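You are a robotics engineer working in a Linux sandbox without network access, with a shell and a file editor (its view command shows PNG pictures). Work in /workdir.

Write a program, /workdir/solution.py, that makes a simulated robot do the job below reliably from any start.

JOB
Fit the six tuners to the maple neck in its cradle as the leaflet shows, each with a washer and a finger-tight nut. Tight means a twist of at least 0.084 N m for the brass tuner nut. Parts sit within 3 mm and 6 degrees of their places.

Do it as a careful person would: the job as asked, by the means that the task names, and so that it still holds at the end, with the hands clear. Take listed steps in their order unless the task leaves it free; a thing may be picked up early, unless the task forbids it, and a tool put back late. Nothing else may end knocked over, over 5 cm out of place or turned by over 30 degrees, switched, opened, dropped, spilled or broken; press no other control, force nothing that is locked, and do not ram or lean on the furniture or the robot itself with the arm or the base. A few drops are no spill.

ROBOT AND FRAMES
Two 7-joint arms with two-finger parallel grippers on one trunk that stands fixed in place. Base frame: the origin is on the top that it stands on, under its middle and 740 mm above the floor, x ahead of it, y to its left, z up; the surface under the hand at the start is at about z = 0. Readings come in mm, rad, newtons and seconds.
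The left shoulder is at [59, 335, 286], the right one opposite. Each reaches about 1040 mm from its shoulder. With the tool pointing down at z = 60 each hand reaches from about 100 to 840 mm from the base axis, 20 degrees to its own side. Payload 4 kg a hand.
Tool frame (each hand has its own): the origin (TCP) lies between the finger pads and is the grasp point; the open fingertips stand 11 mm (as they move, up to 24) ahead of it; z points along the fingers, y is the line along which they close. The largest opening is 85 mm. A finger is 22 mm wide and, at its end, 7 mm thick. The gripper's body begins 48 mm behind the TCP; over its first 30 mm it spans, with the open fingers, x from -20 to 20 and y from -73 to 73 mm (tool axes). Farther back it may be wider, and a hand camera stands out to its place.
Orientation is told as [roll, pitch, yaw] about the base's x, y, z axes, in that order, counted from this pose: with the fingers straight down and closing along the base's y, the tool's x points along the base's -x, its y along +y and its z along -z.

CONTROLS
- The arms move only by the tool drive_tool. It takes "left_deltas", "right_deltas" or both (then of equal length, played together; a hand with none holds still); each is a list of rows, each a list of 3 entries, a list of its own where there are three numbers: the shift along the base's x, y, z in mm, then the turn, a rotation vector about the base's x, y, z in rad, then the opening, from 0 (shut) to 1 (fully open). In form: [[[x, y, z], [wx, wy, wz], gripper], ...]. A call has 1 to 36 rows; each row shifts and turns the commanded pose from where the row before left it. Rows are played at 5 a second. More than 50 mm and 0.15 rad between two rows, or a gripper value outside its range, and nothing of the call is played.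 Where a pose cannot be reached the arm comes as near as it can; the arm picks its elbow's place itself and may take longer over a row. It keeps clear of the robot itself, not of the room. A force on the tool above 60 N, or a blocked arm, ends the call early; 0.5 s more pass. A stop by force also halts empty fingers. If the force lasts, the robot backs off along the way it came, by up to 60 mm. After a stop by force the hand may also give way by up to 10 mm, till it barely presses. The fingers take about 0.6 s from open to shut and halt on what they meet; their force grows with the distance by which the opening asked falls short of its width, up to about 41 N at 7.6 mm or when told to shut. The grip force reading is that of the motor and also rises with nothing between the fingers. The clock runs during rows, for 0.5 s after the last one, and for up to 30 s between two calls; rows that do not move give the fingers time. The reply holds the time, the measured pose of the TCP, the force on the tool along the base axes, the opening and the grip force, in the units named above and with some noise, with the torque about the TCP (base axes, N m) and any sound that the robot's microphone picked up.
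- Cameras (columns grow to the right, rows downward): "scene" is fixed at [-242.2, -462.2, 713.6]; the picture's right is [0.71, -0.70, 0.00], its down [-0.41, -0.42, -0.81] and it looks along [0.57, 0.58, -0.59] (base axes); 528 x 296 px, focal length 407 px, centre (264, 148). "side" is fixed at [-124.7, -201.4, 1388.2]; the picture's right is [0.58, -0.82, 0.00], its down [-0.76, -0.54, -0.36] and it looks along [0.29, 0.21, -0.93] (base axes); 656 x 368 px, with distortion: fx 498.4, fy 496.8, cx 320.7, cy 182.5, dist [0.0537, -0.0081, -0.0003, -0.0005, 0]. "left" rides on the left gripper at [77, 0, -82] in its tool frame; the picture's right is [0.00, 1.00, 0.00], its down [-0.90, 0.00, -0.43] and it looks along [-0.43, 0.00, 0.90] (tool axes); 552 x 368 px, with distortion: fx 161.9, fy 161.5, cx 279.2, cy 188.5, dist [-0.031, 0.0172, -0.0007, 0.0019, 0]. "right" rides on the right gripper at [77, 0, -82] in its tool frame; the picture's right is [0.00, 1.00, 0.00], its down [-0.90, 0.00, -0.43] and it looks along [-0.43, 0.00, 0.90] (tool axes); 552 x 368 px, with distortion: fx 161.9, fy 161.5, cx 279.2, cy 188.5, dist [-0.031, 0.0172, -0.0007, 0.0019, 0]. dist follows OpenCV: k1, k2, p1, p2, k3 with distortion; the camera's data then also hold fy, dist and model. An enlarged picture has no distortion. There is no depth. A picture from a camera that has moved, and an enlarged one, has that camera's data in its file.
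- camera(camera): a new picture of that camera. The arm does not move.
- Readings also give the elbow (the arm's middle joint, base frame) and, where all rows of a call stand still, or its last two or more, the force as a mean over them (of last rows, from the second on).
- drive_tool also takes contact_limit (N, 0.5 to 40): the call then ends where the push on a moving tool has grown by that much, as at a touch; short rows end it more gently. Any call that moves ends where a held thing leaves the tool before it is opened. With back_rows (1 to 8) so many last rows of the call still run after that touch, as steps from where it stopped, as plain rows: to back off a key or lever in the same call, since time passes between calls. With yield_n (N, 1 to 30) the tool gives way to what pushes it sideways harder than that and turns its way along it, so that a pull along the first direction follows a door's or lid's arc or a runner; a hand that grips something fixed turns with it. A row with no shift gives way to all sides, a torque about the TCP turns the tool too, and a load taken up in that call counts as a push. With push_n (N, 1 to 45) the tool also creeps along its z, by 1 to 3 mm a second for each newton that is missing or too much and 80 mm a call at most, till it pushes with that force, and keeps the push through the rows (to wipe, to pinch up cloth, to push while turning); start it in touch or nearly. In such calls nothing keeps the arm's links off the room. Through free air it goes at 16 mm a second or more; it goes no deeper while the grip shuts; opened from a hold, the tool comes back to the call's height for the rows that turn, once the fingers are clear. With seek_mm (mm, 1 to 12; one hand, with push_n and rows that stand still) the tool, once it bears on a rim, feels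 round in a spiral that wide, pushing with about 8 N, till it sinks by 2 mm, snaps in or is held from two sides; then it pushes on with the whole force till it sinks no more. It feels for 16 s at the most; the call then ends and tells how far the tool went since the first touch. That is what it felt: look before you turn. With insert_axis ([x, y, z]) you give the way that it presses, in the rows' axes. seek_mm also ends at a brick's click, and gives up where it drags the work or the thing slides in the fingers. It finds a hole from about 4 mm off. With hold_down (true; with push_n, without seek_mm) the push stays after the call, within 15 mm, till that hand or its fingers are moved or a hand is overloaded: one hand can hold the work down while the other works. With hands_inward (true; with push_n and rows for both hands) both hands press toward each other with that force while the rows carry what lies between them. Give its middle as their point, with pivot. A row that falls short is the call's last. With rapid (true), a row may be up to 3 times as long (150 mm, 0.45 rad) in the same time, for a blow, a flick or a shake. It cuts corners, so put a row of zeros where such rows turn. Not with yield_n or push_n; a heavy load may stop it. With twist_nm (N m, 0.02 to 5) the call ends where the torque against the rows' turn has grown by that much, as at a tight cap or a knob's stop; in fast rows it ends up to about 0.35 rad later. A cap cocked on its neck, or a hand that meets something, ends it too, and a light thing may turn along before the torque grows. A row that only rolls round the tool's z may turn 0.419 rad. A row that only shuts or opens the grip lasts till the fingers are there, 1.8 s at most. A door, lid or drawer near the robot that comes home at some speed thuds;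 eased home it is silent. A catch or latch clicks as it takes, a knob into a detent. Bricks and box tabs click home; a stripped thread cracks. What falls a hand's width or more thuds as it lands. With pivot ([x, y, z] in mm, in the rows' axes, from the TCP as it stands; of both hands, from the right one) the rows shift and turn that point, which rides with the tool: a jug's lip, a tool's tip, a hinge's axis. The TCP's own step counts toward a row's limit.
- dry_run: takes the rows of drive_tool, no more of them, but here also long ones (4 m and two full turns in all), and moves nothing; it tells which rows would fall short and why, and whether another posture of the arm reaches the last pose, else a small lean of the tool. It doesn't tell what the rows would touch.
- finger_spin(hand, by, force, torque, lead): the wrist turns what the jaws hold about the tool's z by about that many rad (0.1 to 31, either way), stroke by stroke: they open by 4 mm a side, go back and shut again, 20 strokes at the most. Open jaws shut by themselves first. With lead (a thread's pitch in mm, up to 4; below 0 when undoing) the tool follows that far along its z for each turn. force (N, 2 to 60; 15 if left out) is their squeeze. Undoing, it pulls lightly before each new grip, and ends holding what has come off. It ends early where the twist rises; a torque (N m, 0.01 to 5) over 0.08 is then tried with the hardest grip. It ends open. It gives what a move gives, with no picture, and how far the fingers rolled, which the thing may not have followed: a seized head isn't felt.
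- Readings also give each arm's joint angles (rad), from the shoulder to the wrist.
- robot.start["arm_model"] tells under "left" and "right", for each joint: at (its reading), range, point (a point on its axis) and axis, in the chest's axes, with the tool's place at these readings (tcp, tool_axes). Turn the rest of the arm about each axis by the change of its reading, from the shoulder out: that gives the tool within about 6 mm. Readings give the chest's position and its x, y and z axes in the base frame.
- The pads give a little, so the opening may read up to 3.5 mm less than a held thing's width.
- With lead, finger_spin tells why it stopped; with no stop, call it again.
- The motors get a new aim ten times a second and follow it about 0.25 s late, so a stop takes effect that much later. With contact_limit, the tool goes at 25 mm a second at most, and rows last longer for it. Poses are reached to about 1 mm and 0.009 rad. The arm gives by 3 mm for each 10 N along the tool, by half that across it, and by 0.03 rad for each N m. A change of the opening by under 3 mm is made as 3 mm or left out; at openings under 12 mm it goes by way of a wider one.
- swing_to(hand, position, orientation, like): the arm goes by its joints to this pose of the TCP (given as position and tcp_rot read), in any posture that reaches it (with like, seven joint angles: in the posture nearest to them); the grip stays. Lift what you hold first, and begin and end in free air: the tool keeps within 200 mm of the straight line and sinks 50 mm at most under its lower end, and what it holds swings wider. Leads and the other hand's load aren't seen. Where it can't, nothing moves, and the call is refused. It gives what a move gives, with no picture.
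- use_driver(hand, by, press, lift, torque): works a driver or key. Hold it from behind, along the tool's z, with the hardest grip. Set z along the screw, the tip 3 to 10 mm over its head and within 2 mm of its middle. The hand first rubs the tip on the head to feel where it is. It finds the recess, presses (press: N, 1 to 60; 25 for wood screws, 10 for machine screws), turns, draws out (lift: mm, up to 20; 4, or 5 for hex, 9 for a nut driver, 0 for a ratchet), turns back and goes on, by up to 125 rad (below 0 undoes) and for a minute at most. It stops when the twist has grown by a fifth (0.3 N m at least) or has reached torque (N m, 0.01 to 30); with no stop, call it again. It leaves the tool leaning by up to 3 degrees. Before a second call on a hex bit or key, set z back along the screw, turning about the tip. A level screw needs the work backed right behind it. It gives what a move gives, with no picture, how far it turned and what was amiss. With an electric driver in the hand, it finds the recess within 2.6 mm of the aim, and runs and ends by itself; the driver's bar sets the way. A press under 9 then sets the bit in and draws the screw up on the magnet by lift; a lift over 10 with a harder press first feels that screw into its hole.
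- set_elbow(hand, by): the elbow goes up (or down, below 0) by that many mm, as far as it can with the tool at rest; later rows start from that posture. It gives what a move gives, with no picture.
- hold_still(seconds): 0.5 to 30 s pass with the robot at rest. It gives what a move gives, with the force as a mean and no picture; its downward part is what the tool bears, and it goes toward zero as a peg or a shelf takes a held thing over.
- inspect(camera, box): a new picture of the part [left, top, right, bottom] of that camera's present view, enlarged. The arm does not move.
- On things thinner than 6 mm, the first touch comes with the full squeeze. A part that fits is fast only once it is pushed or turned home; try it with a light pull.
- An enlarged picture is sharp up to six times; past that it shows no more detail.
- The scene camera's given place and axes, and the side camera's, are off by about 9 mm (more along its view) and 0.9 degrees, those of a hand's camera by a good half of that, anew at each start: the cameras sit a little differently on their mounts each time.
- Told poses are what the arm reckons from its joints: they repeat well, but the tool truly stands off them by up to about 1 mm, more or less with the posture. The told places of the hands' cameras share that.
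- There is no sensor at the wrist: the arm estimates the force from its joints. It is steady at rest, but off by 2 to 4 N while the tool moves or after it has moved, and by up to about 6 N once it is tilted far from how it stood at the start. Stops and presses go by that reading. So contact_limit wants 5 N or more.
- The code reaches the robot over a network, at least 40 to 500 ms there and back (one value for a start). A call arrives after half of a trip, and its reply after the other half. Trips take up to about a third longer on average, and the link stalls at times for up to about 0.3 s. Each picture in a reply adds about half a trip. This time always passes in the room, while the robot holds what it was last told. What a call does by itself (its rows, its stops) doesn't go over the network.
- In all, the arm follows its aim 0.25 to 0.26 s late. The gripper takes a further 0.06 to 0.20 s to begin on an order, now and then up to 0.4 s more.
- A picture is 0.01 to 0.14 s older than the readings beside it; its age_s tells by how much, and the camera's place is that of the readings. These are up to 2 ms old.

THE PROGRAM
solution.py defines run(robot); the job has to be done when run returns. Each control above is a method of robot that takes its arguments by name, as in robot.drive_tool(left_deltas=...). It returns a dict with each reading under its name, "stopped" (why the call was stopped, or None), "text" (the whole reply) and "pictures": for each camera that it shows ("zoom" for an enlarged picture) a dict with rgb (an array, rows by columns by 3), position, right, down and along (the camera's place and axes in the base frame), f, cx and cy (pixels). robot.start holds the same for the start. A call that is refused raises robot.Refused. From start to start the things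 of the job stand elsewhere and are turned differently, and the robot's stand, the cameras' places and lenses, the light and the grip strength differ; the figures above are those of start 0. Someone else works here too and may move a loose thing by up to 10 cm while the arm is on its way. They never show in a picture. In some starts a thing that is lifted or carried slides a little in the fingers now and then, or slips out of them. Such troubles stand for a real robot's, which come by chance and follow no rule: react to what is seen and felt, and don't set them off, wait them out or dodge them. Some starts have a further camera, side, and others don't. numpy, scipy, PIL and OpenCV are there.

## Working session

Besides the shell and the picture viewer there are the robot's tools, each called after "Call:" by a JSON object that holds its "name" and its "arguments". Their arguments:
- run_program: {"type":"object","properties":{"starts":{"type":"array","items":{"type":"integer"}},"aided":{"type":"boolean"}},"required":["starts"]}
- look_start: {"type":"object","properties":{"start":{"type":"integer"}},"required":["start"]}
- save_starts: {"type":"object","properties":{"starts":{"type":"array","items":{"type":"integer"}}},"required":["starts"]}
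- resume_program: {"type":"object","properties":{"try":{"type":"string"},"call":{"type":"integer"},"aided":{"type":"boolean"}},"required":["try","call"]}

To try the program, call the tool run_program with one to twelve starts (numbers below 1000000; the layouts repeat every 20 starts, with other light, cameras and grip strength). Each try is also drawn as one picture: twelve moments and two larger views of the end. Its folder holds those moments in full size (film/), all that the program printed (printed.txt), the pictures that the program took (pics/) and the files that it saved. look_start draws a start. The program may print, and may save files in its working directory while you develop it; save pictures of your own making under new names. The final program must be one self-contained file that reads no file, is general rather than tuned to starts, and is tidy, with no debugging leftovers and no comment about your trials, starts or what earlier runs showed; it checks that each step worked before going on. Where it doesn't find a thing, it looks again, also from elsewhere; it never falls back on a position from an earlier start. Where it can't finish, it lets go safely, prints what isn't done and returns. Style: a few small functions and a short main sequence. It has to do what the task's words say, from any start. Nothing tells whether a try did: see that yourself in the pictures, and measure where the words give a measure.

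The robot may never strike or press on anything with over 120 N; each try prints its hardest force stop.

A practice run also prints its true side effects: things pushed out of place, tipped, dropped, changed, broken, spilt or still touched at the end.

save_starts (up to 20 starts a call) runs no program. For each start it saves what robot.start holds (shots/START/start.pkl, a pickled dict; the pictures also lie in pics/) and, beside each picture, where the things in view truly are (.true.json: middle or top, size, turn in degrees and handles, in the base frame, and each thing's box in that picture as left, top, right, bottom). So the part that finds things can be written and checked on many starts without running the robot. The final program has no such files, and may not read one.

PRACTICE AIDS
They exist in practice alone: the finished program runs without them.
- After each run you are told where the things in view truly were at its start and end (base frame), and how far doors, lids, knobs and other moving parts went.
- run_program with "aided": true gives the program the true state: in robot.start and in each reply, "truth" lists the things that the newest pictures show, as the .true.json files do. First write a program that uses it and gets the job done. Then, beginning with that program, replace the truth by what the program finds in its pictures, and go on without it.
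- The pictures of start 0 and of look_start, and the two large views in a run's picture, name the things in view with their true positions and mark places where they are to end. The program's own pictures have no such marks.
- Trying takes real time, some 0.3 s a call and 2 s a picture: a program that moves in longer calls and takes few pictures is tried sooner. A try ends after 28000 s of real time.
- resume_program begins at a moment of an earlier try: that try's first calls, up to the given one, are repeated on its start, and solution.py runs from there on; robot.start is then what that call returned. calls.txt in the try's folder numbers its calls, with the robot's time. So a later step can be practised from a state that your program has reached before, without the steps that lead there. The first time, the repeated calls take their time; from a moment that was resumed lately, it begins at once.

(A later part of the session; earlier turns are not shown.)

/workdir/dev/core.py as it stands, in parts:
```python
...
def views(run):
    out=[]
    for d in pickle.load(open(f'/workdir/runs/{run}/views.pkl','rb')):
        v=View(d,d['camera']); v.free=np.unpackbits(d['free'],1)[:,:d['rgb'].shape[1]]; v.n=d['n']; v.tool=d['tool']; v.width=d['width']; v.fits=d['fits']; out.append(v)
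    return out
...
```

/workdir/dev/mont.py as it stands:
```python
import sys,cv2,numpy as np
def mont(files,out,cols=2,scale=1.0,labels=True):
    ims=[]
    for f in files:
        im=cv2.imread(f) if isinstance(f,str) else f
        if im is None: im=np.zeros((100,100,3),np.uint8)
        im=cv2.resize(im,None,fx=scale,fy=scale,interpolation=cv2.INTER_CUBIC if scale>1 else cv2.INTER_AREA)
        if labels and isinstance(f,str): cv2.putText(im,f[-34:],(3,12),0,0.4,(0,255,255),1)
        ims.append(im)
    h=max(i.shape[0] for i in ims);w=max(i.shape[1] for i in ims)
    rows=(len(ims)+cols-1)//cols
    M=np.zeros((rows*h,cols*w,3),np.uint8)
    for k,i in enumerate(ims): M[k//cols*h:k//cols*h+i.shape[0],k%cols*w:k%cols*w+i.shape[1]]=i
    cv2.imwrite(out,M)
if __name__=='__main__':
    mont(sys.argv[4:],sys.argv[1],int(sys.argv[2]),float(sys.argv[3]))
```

```bash
cd /workdir; cat src/d_arm.py src/e_bench.py
```

```text
# ---------------------------------------------------------------- the arms

FULL = 85.      # widest opening
TIP = 24.       # the fingertips lie this far ahead of the TCP at narrow openings
WRIST = 310.    # the wrist joint lies this far behind the TCP
CRUISE = 112.   # a TCP this high clears everything on the mat
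FLIP = pose(pitch=np.pi)
HEADINGS = np.arange(24) * 15 * DEG
HULL = np.array([  # balls round the hand: x, y, z, radius
    (0, 30, -45, 22), (0, -30, -45, 22), (0, 0, -90, 45), (84, 0, -92, 32),
    (35, 0, -165, 55), (0, 0, -230, 50), (0, 0, -300, 55)], float)


def tool(tip, heading, tilt=0.):
    """The pose with the fingertips at tip. The camera looks along heading; tilt leans the wrist that way."""
    return pose(*tip, heading, tilt) @ FLIP @ pose(z=-TIP)


def tilt_of(frame):
    upright = pose(yaw=-yaw_of(frame)) @ frame
    return np.arctan2(-upright[0, 2], -upright[2, 2])


def straight(a, b, stride=40.):
    shift, turn = b[:3, 3] - a[:3, 3], turn_between(a, b)
    count = int(max(norm(shift) / stride, norm(turn) / .13)) + 1
    path = []
    for share in np.arange(1, count + 1) / count:
        path.append(moved(a, share * shift))
        path[-1][:3, :3] = Rotation.from_rotvec(share * turn).as_matrix() @ a[:3, :3]
    return path


class Arm:
    """One arm with its gripper and its camera."""

    def __init__(self, bench, side):
        self.bench, self.side, start = bench, side, bench.robot.start
        joints = start['arm_model'][side]['point']
        self.shoulder = np.add(start['chest position'], [*joints[0][:2], joints[1][2]])
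        self.lens = start['pictures'][side]
        self.mount = inv(self.pose) @ camera_pose(self.lens)
        self.aim, self.opening = self.pose, FULL
        self.outward = np.sign(self.shoulder[1])

    def reading(self, name):
        return self.bench.readings[f'{self.side}_{name}']

    @property
    def pose(self):
        return pose(*self.reading('position'), *self.reading('tcp_rot')[::-1]) @ FLIP

    @property
    def width(self):
        return self.reading('gripper_width')

    def rows(self, path):
        return [[list(b[:3, 3] - a[:3, 3]), list(turn_between(a, b)), self.opening / FULL]
                for a, b in zip([self.aim] + path, path)]

    def polar(self, frame):
        """The wrist's distance and bearing from the foot, the height, the heading off that bearing, the tilt."""
        x, y, _ = place(frame, (0, 0, -WRIST)) - self.shoulder
        bearing = np.arctan2(y, x)
        return np.array([np.hypot(x, y), bearing, frame[2, 3],
                         (yaw_of(frame) - bearing) % (2 * np.pi), tilt_of(frame)])

    def unpolar(self, distance, bearing, height, heading, tilt):
        frame = pose(yaw=bearing + heading, pitch=tilt) @ FLIP
        wrist = self.shoulder[:2] + distance * np.array([np.cos(bearing), np.sin(bearing)])
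        return moved(frame, (*wrist + WRIST * frame[:2, 2], height))

    def strain(self, frame):
        """By how many mm a pose is out of reach or too near to something; 0 if it is fine."""
        distance, _, _, heading, _ = self.polar(frame)
        reach = norm(place(frame, (0, 0, -WRIST)) - self.shoulder)
        twisted = 100 * (abs(heading - np.pi) - 165 * DEG)
        gaps = self.bench.gaps(place(frame, HULL[:, :3])) - HULL[:, 3]
        return sum(max(0, over) for over in (252 - reach, reach - 720, 170 - distance, twisted, -gaps.min()))

    def arc(self, a, b, height, bulge):
        """A way from a to b that goes round the arm's foot, at height or above."""
        a, b = (self.polar(moved(end, UP * max(0, height - end[2, 3]))) for end in (a, b))
        half = min(abs(b[1] - a[1]) / 2, 1.3)
        for count in itertools.count(1):
            path = []
            for share in np.linspace(0, 1, count + 1):
                at = a + share * (b - a)
                chord = at[0] * np.cos(half) / np.cos((2 * share - 1) * half)
                at[0] = max(chord, min(a[0], b[0], 260)) + bulge * np.sin(np.pi * share)
                path.append(self.unpolar(*at))
            if all(norm((v - u)[:3, 3]) < 45 and norm(turn_between(u, v)) < .14 for u, v in zip(path, path[1:])):
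                return path

    def travel(self, goal, height=CRUISE):
        """Goes up, over everything and down to goal."""
        ways = [self.arc(self.aim, goal, max(height, z), bulge) for z in (0, 200, 280) for bulge in (0, 90)]
        way = min(ways, key=lambda way: max(map(self.strain, way)))
        self.drive(straight(self.aim, way[0]) + way[1:] + straight(way[-1], goal))
        self.arrive(goal)

    def move(self, goal, stride=40.):
        self.drive(straight(self.aim, goal, stride))
        self.arrive(goal)

    def arrive(self, goal):
        """Makes up for a small lag; a large one means that the arm was held up."""
        miss = norm((goal - self.pose)[:3, 3])
        if miss > 12:
            raise Trouble(f'the {self.side} hand did not get to its place')
        if miss > 1.3:
            self.aim = self.pose
            self.drive(straight(self.aim, goal))

    def drive(self, path, **options):
        return self.bench.drive({self: path}, **options)

    def grip(self, opening):
        self.opening = opening
        self.drive([self.aim])

    def view(self, point, size):
        """An enlarged picture that shows size mm round point."""
        camera, lens = self.pose @ self.mount, self.lens
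        ahead = place(inv(camera), point)
        frame = np.array(lens['rgb'].shape[1::-1])
        half = np.clip(lens['f'] * size / 2 / ahead[2] / frame[1], 1 / 12, 1 / 2) * frame
        middle = np.clip(lens['f'] * ahead[:2] / ahead[2] + (lens['cx'], lens['cy']), half, frame - half)
        view = View(self.picture([*middle - half, *middle + half]), camera)
        gap = self.width / 2
        tip = TIP - 56.5 + np.sqrt(56.5 ** 2 - (gap - 5.5) ** 2)
        for side in (-1, 1):
            view.hide(self.pose, (-11.5, 11.5), (side * (gap - .3), side * (gap + 7.5)), (tip - 3, tip - 38))
            view.hide(self.pose, (-9, 9), (side * gap, side * (gap + 14)), (tip - 11, tip - 45))
            view.hide(self.pose, (-14, 14), (side * (gap - 3), side * 70), (tip - 42, -70))
        view.hide(self.pose, (-20, 20), (-70, 70), (-48, -70))
        return view

    def picture(self, box):
        return self.bench.robot.inspect(camera=self.side, box=[int(b) for b in box])['pictures']['zoom']

    def calibrate(self):
        """Finds how the camera truly sits, from the look of the open fingers."""
        x, y = self.lens['cx'], self.lens['cy']
        view = View(self.picture([x - 135, y - 1, x + 135, y + 179]), np.eye(4))
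        to_camera = inv(self.mount)

        def shape(eye):
            return place(to_camera, finger_shape(eye))

        starts = [search(view, [(shape, pose(z=z))], pose(z=95), 14, .7)[0] for z in range(-24, 26, 2)]
        best = max((fit(view, shape, start.pose, np.array([4, 4, 4, .012, .012, .012]), 2)
                    for start in sorted(starts, key=score_of)[-6:]), key=score_of)
        if best.score > .75:
            self.mount = self.mount @ inv(best.pose)
        return best.score > .75

    def park(self, distance=330.):
        self.travel(self.unpolar(distance, self.outward * 65 * DEG, 230, np.pi, 0))


# ---------------------------------------------------------------- the bench

COLUMN = 58.  # radius of an arm's column, with room to spare


class Bench:
    """The robot and what it has found out about the things in front of it."""

    def __init__(self, robot):
        self.robot, self.readings = robot, robot.start
        self.left, self.right = self.arms = Arm(self, 'left'), Arm(self, 'right')
        self.nest = self.neck = self.rack = None
        self.loose, self.seated = [], {}
        self.leaflet = 420., np.inf  # where its foot is, and how far it runs to the left

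    def boxes(self):
        """What stands on the mat, as (pose, lowest corner, highest corner)."""
        boxes = [(self.nest, (-44, -545, -20), (44, 92, 0)), (self.neck, (-39, -540, -14), (39, 82, 0)),
                 (self.neck, (-28, -540, 0), (28, -86, 16)), (self.rack, (-31, -116, -21), (31, 116, 4))]
        for tuner in [found.pose for found in self.loose] + list(self.seated.values()):
            boxes += [(tuner, (-4, -4, 0), (4, 4, 45)), (tuner, (-8, -16, 0), (44, 16, 12))]
        return [box for box in boxes if box[0] is not None]

    def gaps(self, points):
        """The distance from each point to the nearest thing that stands on the bench."""
        x, y, z = np.transpose(points)
        foot, end = self.leaflet
        gaps = [foot + 160 - x, np.hypot(np.maximum(foot + .38 * z - x, 0), np.maximum(y - end, 0))]
        for arm in self.arms:
            beside = np.hypot(x - arm.shoulder[0], y - arm.shoulder[1])
            gaps.append(np.hypot(beside, np.maximum(z - arm.shoulder[2], 0)) - COLUMN)
        for frame, low, high in self.boxes():
            within = (points - frame[:3, 3]) @ frame[:3, :3]
            gaps.append(norm(within - np.clip(within, low, high), axis=1))
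        return np.min(gaps, 0)

    def drive(self, paths, **options):
        """Plays a path for each arm; gives the reason if that ended early."""
        for first in range(0, len(next(iter(paths.values()))), 36):
            rows = {f'{arm.side}_deltas': arm.rows(path[first:first + 36]) for arm, path in paths.items()}
            self.readings = self.robot.drive_tool(**rows, **options)
            for arm, path in paths.items():
                arm.aim = path[first:first + 36][-1]
                if self.readings['stopped'] or norm((arm.aim - arm.pose)[:3, 3]) > 5:
                    arm.aim = arm.pose
            if self.readings['stopped']:
                return self.readings['stopped']

    def use(self, arm):
        """Takes the other arm out of the way."""
        for other in self.arms:
            if other is not arm and other.outward * other.polar(other.aim)[1] < 60 * DEG:
                other.park()
        return arm


def cheapest(options, cost, strain):
    """The cheapest of the options that are free of strain, or None."""
    return next((option for option in sorted(options, key=cost) if not strain(option)), None)


def look(arm, point, height, size, heading=None):
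    """Takes a picture of point from about straight above, with the TCP at height."""
    def over(heading, tilt):
        frame = tool((0, 0, 0), heading, tilt)
        frame[2, 3] = height
        eye = (frame @ arm.mount)[:3, 3]
        return moved(frame, (*(point - eye - frame[:3, 2] * (point - eye)[2] / frame[2, 2])[:2], 0))

    def cost(frame):
        turn = abs(arm.polar(frame) - arm.polar(arm.aim))[3] if heading is None else -np.cos(yaw_of(frame) - heading)
        return 7 * abs(tilt_of(frame)) + turn

    frame = cheapest([over(h, t * DEG) for h in HEADINGS for t in (0, -15, 15, -30, 30)], cost, arm.strain)
    if frame is None:
        raise Trouble('a place on the mat cannot be looked at')
    arm.bench.use(arm).travel(frame)
    return arm.view(point, size)
```

```bash
cd /workdir; cat src/f_find.py src/g_tuners.py; cat dev/hooks.py dev/e1.py dev/core.py dev/show.py dev/build.py
```

```text
# ---------------------------------------------------------------- finding things

ON_MAT = np.array([3, 3, 0, .1, 0, 0])
TREBLE, BASS = 1, -1  # the side of the post that the shaft lies on
BODIES = {tuner_body(side): side for side in (TREBLE, BASS)}
TUNERS = {side: tuner_shape(side) for side in (TREBLE, BASS)}
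CELLS = [np.array([x, y, 7.]) for x in range(-20, 600, 130) for y in range(-130, 1000, 130)]


def turned(shape, frame, degrees):
    return [(shape, frame @ pose(yaw=angle * DEG)) for angle in degrees]


def find(view, shape, frame, reach, degrees, spread=ON_MAT, grain=1.):
    """The best match for a flat shape within reach of frame, turned by one of the degrees."""
    found = search(view, turned(shape, frame, degrees), frame, reach, grain)
    return fit(view, shape, found[0].pose, spread) if found else Sighting(0, frame, shape)


def find_tuners(view, point, reach, count=1):
    """Upright tuners within reach of point."""
    frame = pose(*point[:2], 7)
    guesses = [(body, guess @ pose(-18, 0, -7)) for body in BODIES
               for _, guess in turned(body, frame, range(0, 360, 6))]
    found = [fit(view, TUNERS[BODIES[match.shape]], match.pose, ON_MAT)
             for match in search(view, guesses, frame, reach, 1. if reach < 50 else 1.3, count) if match.score > .36]
    return sorted(found, key=score_of, reverse=True)


def sweep(arm, start, again=0):
    """Looks the mat over, outward from start; yields each cell with a picture of it."""
    cells = [cell for cell in CELLS if 70 < norm((cell - arm.shoulder)[:2]) < 720]
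    while cells:
        first = min(cells, key=lambda cell: norm(cell[:2] - start[:2]))
        near = [cell for cell in cells if norm(cell - first) < 200]
        view = look(arm, (first + 2 * np.mean(near, 0)) / 3, 275, 400, None if not again else again * 2.)
        for cell in list(cells):
            corners = view.pixels(pose(*cell), list(itertools.product((-70, 70), (-70, 70), [0])))
            if cell is first or view.shows(corners).all():
                cells = [other for other in cells if other is not cell]
                yield cell, view


def better(old, new, least):
    return new if new.score > (old.score if old else least) else old


def survey(bench):
    """Finds the nest, the neck, the rack and the tuners."""
    nest = neck = rack = None
    for again in range(3):
        for cell, view in sweep(bench.left, np.array([250., 0.]), again):
            nest = better(nest, find(view, nest_shape, pose(*cell[:2], 20), 95, range(-12, 13, 3), grain=1.3), .6)
            neck = better(neck, find(view, head_shape, pose(*cell[:2], 14.5), 95, range(-30, 31, 3), grain=1.3), .7)
            rack = better(rack, find(view, rack_shape, pose(*cell[:2], 21.6), 95, range(-14, 15), grain=1.3), .6)
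            note_tuners(bench, find_tuners(view, cell, 95, 3))
        if nest and neck and rack and len(bench.loose) >= 6:
            bench.nest, bench.neck, bench.rack = nest.pose, neck.pose, rack.pose
            bench.leaflet = neck.pose[0, 3] + 58, nest.pose[1, 3] + 70
            return
    raise Trouble('the cradle, the neck, the rack or a tuner is not to be seen')


def note_tuners(bench, sightings):
    for new in sightings:
        twins = [old for old in bench.loose if apart(old.pose @ pose(18), new.pose @ pose(18)) < 22]
        if new.score > max([.58] + [old.score for old in twins]):
            bench.loose = [old for old in bench.loose if not any(old is twin for twin in twins)] + [new]


# ---------------------------------------------------------------- tuners

POCKET_DEPTH = 6.
POST_OPENING = 26.
POST_GRIPS = [tool((0, 0, max(18, 14.5 + 11 * abs(np.sin(tilt * DEG)))), heading, tilt * DEG)
              for heading in HEADINGS for tilt in (0, 9, -9, 15, -15, 21, -21, 27, -27, 32, -32)]


def side_of(tuner):
    return TREBLE if tuner.shape is TUNERS[TREBLE] else BASS


def seat(nest, side, row):
    """A tuner's pose in its pocket: key outward, shaft in the slot."""
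    return nest @ pose(0, 42 * row, -POCKET_DEPTH, np.pi * (side == TREBLE)) @ pose(21.5, -1.5 * side)


def strain_at(arm, frame):
    """The strain of working at frame, which is reached from above."""
    return arm.strain(frame) or arm.strain(moved(frame, UP * (CRUISE - frame[2, 3])))


def awkward(bench, tuner, grip):
    """A grip is best upright, with the key toward the camera and with room for the fingers."""
    room = bench.gaps(place(tuner @ grip, [(0, -20, 14), (0, 20, 14)])).min()
    return 4 * abs(tilt_of(grip)) + .5 * np.cos(yaw_of(grip)) + max(0, 12 - room)


def plan_tuner(bench, tuner, goals):
    """The arm, the grip and the goal for taking a tuner straight to one of the goals, or None."""
    options = [(arm, grip, goal) for arm in bench.arms for grip in POST_GRIPS for goal in goals
               if np.cos(yaw_of(grip)) < .3]
    return cheapest(options, lambda o: awkward(bench, tuner, o[1]) + (o[0] is bench.right),
                    lambda o: strain_at(o[0], o[2] @ o[1]) or strain_at(o[0], tuner @ o[1]))


def free_spots(bench):
    """Bare places on the mat, nearest to the nest first."""
    spots = place(bench.nest, list(itertools.product(range(-120, 300, 30), range(-90, 300, 30), [-10])))
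    spots = spots[bench.gaps(spots) > 55] * [1, 1, 0]
    return sorted(spots, key=lambda spot: norm(spot - bench.nest[:3, 3]))


def plan_stopover(bench, tuner, goals):
    """As plan_tuner, but to a place on the mat from which the goals can be reached."""
    arm, grip = cheapest(itertools.product(bench.arms, POST_GRIPS), lambda o: awkward(bench, tuner, o[1]),
                         lambda o: strain_at(o[0], tuner @ o[1])) or (None, None)
    for spot, yaw in itertools.product(free_spots(bench) if arm else [], HEADINGS[::3]):
        stop = pose(*spot, yaw)
        if not strain_at(arm, stop @ grip) and plan_tuner(bench, stop, goals):
            return arm, grip, stop
    raise Trouble('a tuner is out of reach')


def lower(arm, goal, limit=6):
    """Feels its way to goal; gives how far short of it the hand met something."""
    arm.drive(straight(arm.aim, goal, 1.4), contact_limit=limit)
    return arm.pose[2, 3] - goal[2, 3]


def take_tuner(arm, tuner, grip):
    """Grips the tuner by its post and lifts it; gives its pose in the hand."""
    arm.opening = POST_OPENING
    arm.bench.use(arm).travel(moved(tuner.pose @ grip, UP * 45))
    middle = place(tuner.pose, (16, 0, 15))
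    seen = find_tuners(arm.view(middle, 90), middle, 25)
    if not seen or seen[0].score < .45 or seen[0].shape is not tuner.shape or \
            norm(turn_between(seen[0].pose, tuner.pose)) > 10 * DEG:
        raise Trouble('a tuner is not where it was')
    goal = seen[0].pose @ grip
    arm.move(moved(goal, UP * 32))
    if arm.drive(straight(arm.aim, goal, 5), contact_limit=10):
        raise Trouble('the fingers met something beside a tuner')
    held = inv(arm.pose) @ seen[0].pose
    held[1, 3] = 0
    arm.grip(0)
    if not 3.5 < arm.width < 9.5:
        raise Trouble('the fingers missed a tuner')
    return held


def set_tuner(arm, shape, held, goal):
    """Carries the tuner over goal, looks how it lies in the hand, and stands it there."""
    bench = arm.bench
    arm.travel(moved(goal @ inv(held), UP * 14))
    view = arm.view(goal[:3, 3], 130)
    seen = fit(view, shape, arm.pose @ held, np.array([1, 1, 0, .05, 0, 0]))
    nest = fit(view, nest_shape, bench.nest, np.array([1, 1, 0, .003, 0, 0]))
    print('   in hand %.2f' % seen.score, six(inv(arm.pose @ held) @ seen.pose), 'nest %.2f' % nest.score, six(inv(bench.nest) @ nest.pose))
    held = inv(arm.pose) @ seen.pose
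    if nest.score > .5 and goal[2, 3] > 5:
        goal = nest.pose @ inv(bench.nest) @ goal
    arm.move(moved(goal @ inv(held), UP * 9))
    short = lower(arm, moved(goal @ inv(held), UP * -4)) - 4
    print('   short', short, six(inv(goal) @ arm.pose @ held))
    arm.grip(POST_OPENING)
    arm.move(moved(arm.aim, UP * 45))
    seen = fit(arm.view(place(goal, (16, 0, 15)), 90), shape, goal, np.array([2, 2, 0, .1, 0, 0]))
    print('   set %.2f' % seen.score, six(inv(goal) @ seen.pose))
    return seen


def fit_tuner(bench, tuner):
    side = side_of(tuner)
    goals = {(side, row): seat(bench.nest, side, row) for row in (-1, 0, 1) if (side, row) not in bench.seated}
    arm, grip, goal = plan_tuner(bench, tuner.pose, goals.values()) or plan_stopover(bench, tuner.pose, goals.values())
    print('tuner', side, six(tuner.pose)[:4], arm.side, tsix(grip)[3:5], six(goal)[:4])
    held = take_tuner(arm, tuner, grip)
    bench.loose = [other for other in bench.loose if other is not tuner]
    seen = set_tuner(arm, tuner.shape, held, goal)
    pocket = [key for key in goals if goals[key] is goal]
    if pocket:
        bench.seated[pocket[0]] = seen.pose
    else:
        bench.loose.append(seen)


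def fit_tuners(bench):
    while len(bench.seated) < 6:
        fit_tuner(bench, min(bench.loose, key=lambda tuner: apart(tuner.pose, bench.nest)))

# ---- dev hooks
import pickle, time
np.set_printoptions(precision=2,suppress=True,linewidth=170)
LOG=[]
def six(T):
    r,p,y=Rotation.from_matrix(T[:3,:3]).as_euler('xyz')/DEG
    return np.r_[T[:3,3],y,p,r]
def tsix(T): return six(T@FLIP)
class Spy:
    def __init__(s,robot): s.r=robot; s.start=robot.start; s.Refused=robot.Refused; s.n=0; s.calls=[]
    def __getattr__(s,name):
        def call(**kw):
            s.n+=1
            try: r=getattr(s.r,name)(**kw)
            except s.Refused as e: print(f'#{s.n} {name} REFUSED',e); raise
            s.calls.append((name,kw,r))
            extra=[l for l in r['text'].split('\n') if not l.startswith(('left_','right_','chest','t:','left joints','right joints'))]
            if name!='inspect' and (extra or r['stopped'] or VERBOSE):
                hs=[h for h in('left','right') if h+'_deltas' in kw or kw.get('hand')==h] or ['left','right']
                print(f'#{s.n} {name}',{k:(len(v) if 'deltas' in k else v) for k,v in kw.items()},'t',r.get('t'),*[(h[0],r[h+'_position'],r[h+'_tcp_rot'],'F',r[h+'_force'],'T',r[h+'_torque'],'w',r[h+'_gripper_width'],r[h+'_finger_force']) for h in hs if h+'_position' in r],'STOP '+r['stopped'] if r['stopped'] else '',extra)
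            return r
        return call
VERBOSE=False
_view=Arm.view
def _v(self,point,size):
    v=_view(self,point,size); v.n=self.bench.robot.n; v.tool=self.pose; v.width=self.width; v.fits=[]; LOG.append(v); return v
Arm.view=_v
_fit=fit
def fit(view,shape,start,spread,*a,**k):
    s=_fit(view,shape,start,spread,*a,**k)
    if hasattr(view,'fits'): view.fits.append((s.score,s.pose,shape(view.eye(s.pose)),shape.__qualname__.split('.')[0],start))
    return s
def dump(spy):
    out=[dict(n=v.n,rgb=np.round(np.exp(v.image)-20).astype('u1'),camera=v.camera,f=v.focal,cx=v.centre[0]+.5,cy=v.centre[1]+.5,free=np.packbits(v.free,1),tool=v.tool,width=v.width,fits=v.fits) for v in LOG]
    pickle.dump(out,open('views.pkl','wb'))
    pickle.dump([(n,k,{a:b for a,b in r.items() if a!='pictures'}) for n,k,r in spy.calls],open('calls.pkl','wb'))
def run(robot):
    spy=Spy(robot); t=time.time()
    try: main(spy)
    except Exception:
        import traceback; print(traceback.format_exc())
    dump(spy); print('real',round(time.time()-t),'calls',spy.n)
def main(robot):
    global VERBOSE
    b=Bench(robot)
    for arm in b.arms[::-1]:
        m=arm.mount; arm.park(); print(arm.side,arm.calibrate(),six(inv(m)@arm.mount))
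    try: survey(b)
    finally:
        for t in b.loose: print('tuner',t.shape is TUNERS[1],'%.2f'%t.score,six(t.pose@pose(18))[:4])
    print('nest',six(b.nest),'neck',six(b.neck),'rack',six(b.rack))
    VERBOSE=True
    fit_tuner(b, min(b.loose, key=lambda tuner: apart(tuner.pose, b.nest)))
    VERBOSE=False
    fit_tuners(b)
    b.left.park()
import sys; sys.path.insert(0,'/workdir/dev')
import build as _b, pickle, json, glob, time
exec(compile(_b.text(),'solution','exec'),globals())
from mont import mont
np.set_printoptions(precision=2,suppress=True,linewidth=170)
def six(T):
    r,p,y=Rotation.from_matrix(T[:3,:3]).as_euler('xyz')/DEG
    return np.r_[T[:3,3],y,p,r]
def rgb(view): return np.clip(np.exp(view.image)-20,0,255).astype('u1')
def draw(view,sights,scale=1.5,text='',gamma=.8):
    im=(255*(rgb(view)[...,::-1]/255)**gamma).astype('u1')
    im=cv2.resize(im,None,fx=scale,fy=scale,interpolation=cv2.INTER_CUBIC)
    for s in sights:
        px=view.pixels(s.pose,s.shape(view.eye(s.pose)))[:,0]
        for u in px:
            if abs(u).max()<3000: cv2.circle(im,tuple(int(a) for a in ((u+.5)*scale-.5)*16),16,(0,0,255),-1,cv2.LINE_AA,4)
        u=px.mean(0)*scale
        if abs(u).max()<3000: cv2.putText(im,'%.2f'%s.score,(int(u[0]),int(u[1])),0,.45,(255,255,0),1)
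    cv2.putText(im,text,(3,14),0,.45,(0,255,255),1)
    return im
def views(run):
    out=[]
    for d in pickle.load(open(f'/workdir/runs/{run}/views.pkl','rb')):
        v=View(d,d['camera']); v.free=np.unpackbits(d['free'],1)[:,:d['rgb'].shape[1]]; v.n=d['n']; v.tool=d['tool']; v.width=d['width']; v.fits=d['fits']; out.append(v)
    return out
def overlay(v,least=.3,scale=1.):
    S=[Sighting(s,p,(lambda e:lambda eye:e)(e)) for s,p,e,name,st in v.fits if s>least]
    im=draw(v,S,scale,'#%d'%v.n)
    c=cv2.findContours(cv2.resize(v.free,None,fx=scale,fy=scale,interpolation=0),cv2.RETR_LIST,cv2.CHAIN_APPROX_SIMPLE)[0]; cv2.drawContours(im,c,-1,(255,128,0),1)
    return im
from core import *
# show.py RUN cols scale least [call numbers or a-b]
run=sys.argv[1]; sel=set()
for a in sys.argv[5:]:
    sel|=set(range(int(a.split('-')[0]),int(a.split('-')[-1])+1))
mont([overlay(v,float(sys.argv[4]),float(sys.argv[3])) for v in views(run) if not sel or v.n in sel],'/workdir/view/a.png',int(sys.argv[2]),1)
import glob,sys
def text(extra=()):
    return ''.join(open(f).read() for f in sorted(glob.glob('/workdir/src/*.py')))+''.join('\n'+open(f).read() for f in extra)
if __name__=='__main__':
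    open('/workdir/solution.py','w').write(text(sys.argv[1:]).rstrip()+'\n')
```

```bash
cd /workdir; ls runs/008_start17 runs/008_start17/film; grep -v '^#' runs/008_start17/printed.txt | cut -c1-220
```

```text
runs/008_start17:
calls.pkl
calls.txt
film
film.png
pics
printed.txt
solution.py
views.pkl

runs/008_start17/film:
00_0s.png
01_15s.png
02_35s.png
03_52s.png
04_76s.png
05_93s.png
06_115s.png
07_129s.png
08_153s.png
09_172s.png
10_203s.png
11_222s.png
right True [ 2.08 -0.23 -0.49  0.28 -0.1  -0.08]
left True [ 0.36  0.45 -6.41 -0.32 -0.22  0.35]
tuner True 0.80 [ 64.33 585.31   0.    28.51]
tuner False 0.81 [296.09 467.28  -0.    21.03]
tuner False 0.82 [ 194.83  754.98    0.   -166.59]
tuner False 0.79 [304.41 649.06  -0.    21.65]
tuner True 0.81 [278.79 762.62   0.    -6.83]
tuner True 0.78 [ 340.91  903.6    -0.   -154.79]
nest [206.93 546.48  20.    -0.03   0.     0.  ] neck [418.26 527.69  14.5    0.01   0.     0.  ] rack [315.77 265.99  21.6    3.72   0.     0.  ]
tuner -1 [279.29 460.82  -0.    21.03] left [180.  -0.] [228.41 505.97  14.    -0.03]
   in hand 0.71 [-0.36  0.07  0.    0.08  0.    0.  ] nest 0.72 [-0.11 -1.23  0.    0.11  0.    0.  ]
   short -0.2991431793281123 [-0.13  0.18 -0.3  -0.17 -0.12  0.11]
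   set 0.64 [ 0.17 -0.25  0.    0.07  0.    0.  ]
tuner -1 [287.68 642.42  -0.    21.65] left [180.  -0.] [228.43 547.97  14.    -0.03]
   in hand 0.72 [-0.44  0.49  0.   -0.84  0.    0.  ] nest 0.79 [-0.14 -1.25  0.    0.05  0.    0.  ]
   short 5.000373074341894 [-0.17 -0.06  5.    0.13  0.4  -0.18]
   set 0.46 [-0.08  0.37  0.    2.12  0.    0.  ]
tuner 1 [ 48.52 576.72   0.    28.51] left [180.  -0.] [185.43 548.    14.   179.97]
   in hand 0.66 [-0.74  0.08  0.   -0.29  0.    0.  ] nest 0.69 [-0.24 -1.24  0.    0.05  0.    0.  ]
   short 5.598999394086334 [-0.55 -0.58  5.6   0.12 -0.06  0.17]
   set 0.63 [ 0.6  -0.34  0.   -0.82  0.    0.  ]
tuner -1 [ 212.34  759.15    0.   -166.59] left [180.  -0.] [228.45 589.97  14.    -0.03]
   in hand 0.67 [-0.3   0.2   0.   -0.29  0.    0.  ] nest 0.61 [ 0.11 -1.44  0.   -0.06  0.    0.  ]
   short 0.10064399360059184 [ 0.76  0.07  0.1  -0.22 -0.17 -0.17]
   set 0.66 [0.22 0.06 0.   0.18 0.   0.  ]
tuner 1 [260.92 764.76   0.    -6.83] left [180.  -0.] [185.45 590.    14.   179.97]
   in hand 0.69 [ 0.    0.17 -0.   -0.19  0.    0.  ] nest 0.56 [-0.79 -1.4   0.   -0.04  0.    0.  ]
   short -0.10000000000000142 [ 0.56  0.66 -0.1  -0.02  0.23  0.11]
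   set 0.63 [0.8  0.24 0.   0.09 0.   0.  ]
tuner 1 [ 357.19  911.27   -0.   -154.79] left [180.   9.] [185.41 506.    14.   179.97]
   in hand 0.67 [-0.1  -0.03  0.    0.44  0.    0.  ] nest 0.58 [-0.79 -1.4   0.    0.01  0.    0.  ]
   short 0.5997627677371469 [-0.05 -0.36  0.61  0.17 -0.17 -0.06]
   set 0.59 [-0.1  -0.61  0.    0.03  0.    0.  ]
real 89 calls 118
```

View /workdir/start0/pics/000_side.png

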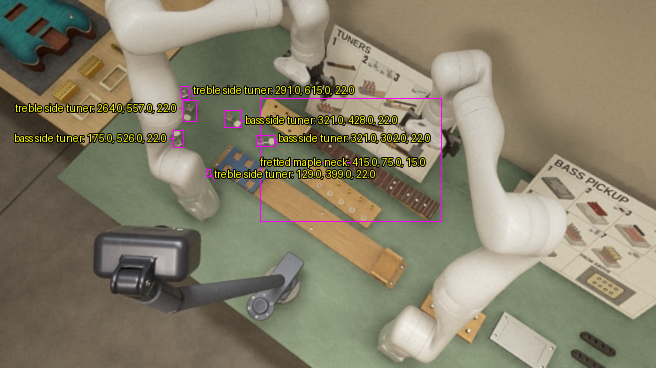

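```bash
cd /workdir; python3 - <<'E'
import sys; sys.path.insert(0,'dev')
from core import *
V=views('008_start17'); print([(v.n,[(f[3],round(f[0],2)) for f in v.fits][:3]) for v in V if v.n>30])
E
grep '^#' runs/008_start17/printed.txt | cut -c1-330 | head -24
```

```text
[(32, [('nest_shape', np.float64(0.1)), ('head_shape', np.float64(0.07)), ('rack_shape', np.float64(0.05))]), (34, [('nest_shape', np.float64(0.11)), ('head_shape', np.float64(0.13)), ('rack_shape', np.float64(0.1))]), (37, [('nest_shape', np.float64(0.1)), ('head_shape', np.float64(0.11)), ('rack_shape', np.float64(0.11))]), (39, [('nest_shape', np.float64(0.09)), ('head_shape', np.float64(0.07)), ('rack_shape', np.float64(0.04))]), (42, [('nest_shape', np.float64(0.08)), ('head_shape', np.float64(0.11)), ('rack_shape', np.float64(0.06))]), (44, [('nest_shape', np.float64(0.15)), ('head_shape', np.float64(0.1)), ('rack_shape', np.float64(0.03))]), (46, [('tuner_shape', np.float64(0.64))]), (51, [('tuner_shape', np.float64(0.71)), ('nest_shape', np.float64(0.72))]), (56, [('tuner_shape', np.float64(0.64))]), (58, [('tuner_shape', np.float64(0.64))]), (63, [('tuner_shape', np.float64(0.72)), ('nest_shape', np.float64(0.79))]), (68, [('tuner_shape', np.float64(0.46))]), (70, [('tuner_shape', np.float64(0.65))]), (75, [('tuner_shape', np.float64(0.66)), ('nest_shape', np.float64(0.69))]), (81, [('tuner_shape', np.float64(0.63))]), (83, [('tuner_shape', np.float64(0.57))]), (88, [('tuner_shape', np.float64(0.67)), ('nest_shape', np.float64(0.61))]), (93, [('tuner_shape', np.float64(0.66))]), (95, [('tuner_shape', np.float64(0.6))]), (100, [('tuner_shape', np.float64(0.69)), ('nest_shape', np.float64(0.56))]), (105, [('tuner_shape', np.float64(0.63))]), (107, [('tuner_shape', np.float64(0.57))]), (112, [('tuner_shape',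 np.float64(0.67)), ('nest_shape', np.float64(0.58))]), (117, [('tuner_shape', np.float64(0.59))])]
#45 drive_tool {'left_deltas': 24} t 108.9 ('l', [278.8, 460.5, 87.9], [0.002, -0.007, -2.78], 'F', [-0.2, -0.3, 0.4], 'T', [-0.1, -0.11, 0.08], 'w', 26.0, 0.0)  []
#47 drive_tool {'left_deltas': 1} t 110.5 ('l', [279.9, 459.9, 74.5], [0.002, -0.005, -2.754], 'F', [0.7, -0.9, 0.8], 'T', [0.02, 0.15, 0.15], 'w', 26.0, 0.0)  []
#48 drive_tool {'left_deltas': 7, 'contact_limit': 10} t 113.4 ('l', [279.1, 459.4, 42.3], [0.002, -0.005, -2.754], 'F', [1.1, -0.7, 1.2], 'T', [0.06, 0.15, 0.13], 'w', 26.0, 0.1)  []
#49 drive_tool {'left_deltas': 1} t 114.7 ('l', [279.3, 459.5, 42.2], [0.002, -0.005, -2.754], 'F', [1.1, -0.8, 1.4], 'T', [0.08, 0.14, 0.13], 'w', 9.3, 27.0)  []
#50 drive_tool {'left_deltas': 7} t 116.9 ('l', [226.5, 506.0, 70.4], [0.0, -0.005, 3.135], 'F', [0.2, 0.1, -0.1], 'T', [-0.1, -0.05, 0.13], 'w', 9.3, 26.9)  []
#52 drive_tool {'left_deltas': 1} t 118.2 ('l', [227.1, 504.6, 66.1], [0.0, -0.005, 3.135], 'F', [0.9, 0.9, -0.2], 'T', [-0.28, 0.09, 0.16], 'w', 9.3, 26.4)  []
#53 drive_tool {'left_deltas': 10, 'contact_limit': 6} t 120.9 ('l', [227.7, 504.9, 56.0], [0.0, -0.003, 3.135], 'F', [1.5, -0.2, 1.1], 'T', [0.0, 0.21, 0.13], 'w', 9.3, 27.1) STOP stopped in row 10 (left hand): the force on the tool changed by as much as was asked; the commanded pose now lies on the row's line, as far along as 
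#54 drive_tool {'left_deltas': 1} t 122.1 ('l', [227.7, 504.9, 56.0], [0.0, -0.003, 3.135], 'F', [0.8, -0.1, 0.5], 'T', [0.0, 0.23, 0.13], 'w', 25.7, 0.1)  []
#55 drive_tool {'left_deltas': 2} t 123.2 ('l', [227.0, 504.0, 101.5], [-0.002, -0.003, 3.135], 'F', [-1.1, -1.1, -0.9], 'T', [0.16, -0.14, -0.07], 'w', 25.7, 0.0)  []
#65 drive_tool {'left_deltas': 10, 'contact_limit': 6} t 136.1 ('l', [228.0, 546.4, 61.0], [0.005, -0.009, -3.121], 'F', [0.7, 0.2, 0.7], 'T', [-0.16, 0.18, 0.12], 'w', 9.3, 26.6) STOP stopped in row 6 (left hand): the force on the tool changed by as much as was asked; the commanded pose now lies on the row's line, as far along 
#78 drive_tool {'left_deltas': 10, 'contact_limit': 6} t 155.4 ('l', [186.1, 547.6, 61.3], [-0.005, 0.004, 0.005], 'F', [0.0, -0.9, -0.8], 'T', [0.08, -0.04, 0.13], 'w', 9.3, 26.6) STOP stopped in row 5 (left hand): the force on the tool changed by as much as was asked; the commanded pose now lies on the row's line, as far along
#90 drive_tool {'left_deltas': 10, 'contact_limit': 6} t 175.9 ('l', [229.2, 588.6, 55.8], [0.005, 0.009, 3.14], 'F', [0.3, 0.1, 0.1], 'T', [-0.25, -0.13, -0.02], 'w', 9.3, 27.0) STOP stopped in row 10 (left hand): the force on the tool changed by as much as was asked; the commanded pose now lies on the row's line, as far along 
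#102 drive_tool {'left_deltas': 10, 'contact_limit': 6} t 196.3 ('l', [184.5, 588.2, 55.6], [-0.002, -0.004, 0.007], 'F', [-0.5, -1.4, 1.2], 'T', [0.14, -0.09, 0.08], 'w', 9.3, 26.8) STOP stopped in row 10 (left hand): the force on the tool changed by as much as was asked; the commanded pose now lies on the row's line, as far al
#114 drive_tool {'left_deltas': 10, 'contact_limit': 6} t 214.9 ('l', [188.8, 504.8, 55.3], [0.003, 0.162, 0.0], 'F', [1.3, -0.7, 0.3], 'T', [0.12, 0.08, -0.01], 'w', 9.3, 26.8) STOP stopped in row 8 (left hand): the force on the tool changed by as much as was asked; the commanded pose now lies on the row's line, as far along as
```

```bash
cd /workdir; python3 dev/show.py 008_start17 2 1.5 0.3 51 63 68 75 81 117; python3 -c "
from PIL import Image; print(Image.open('/workdir/view/a.png').size)"
```

```text
(1656, 1674)
```

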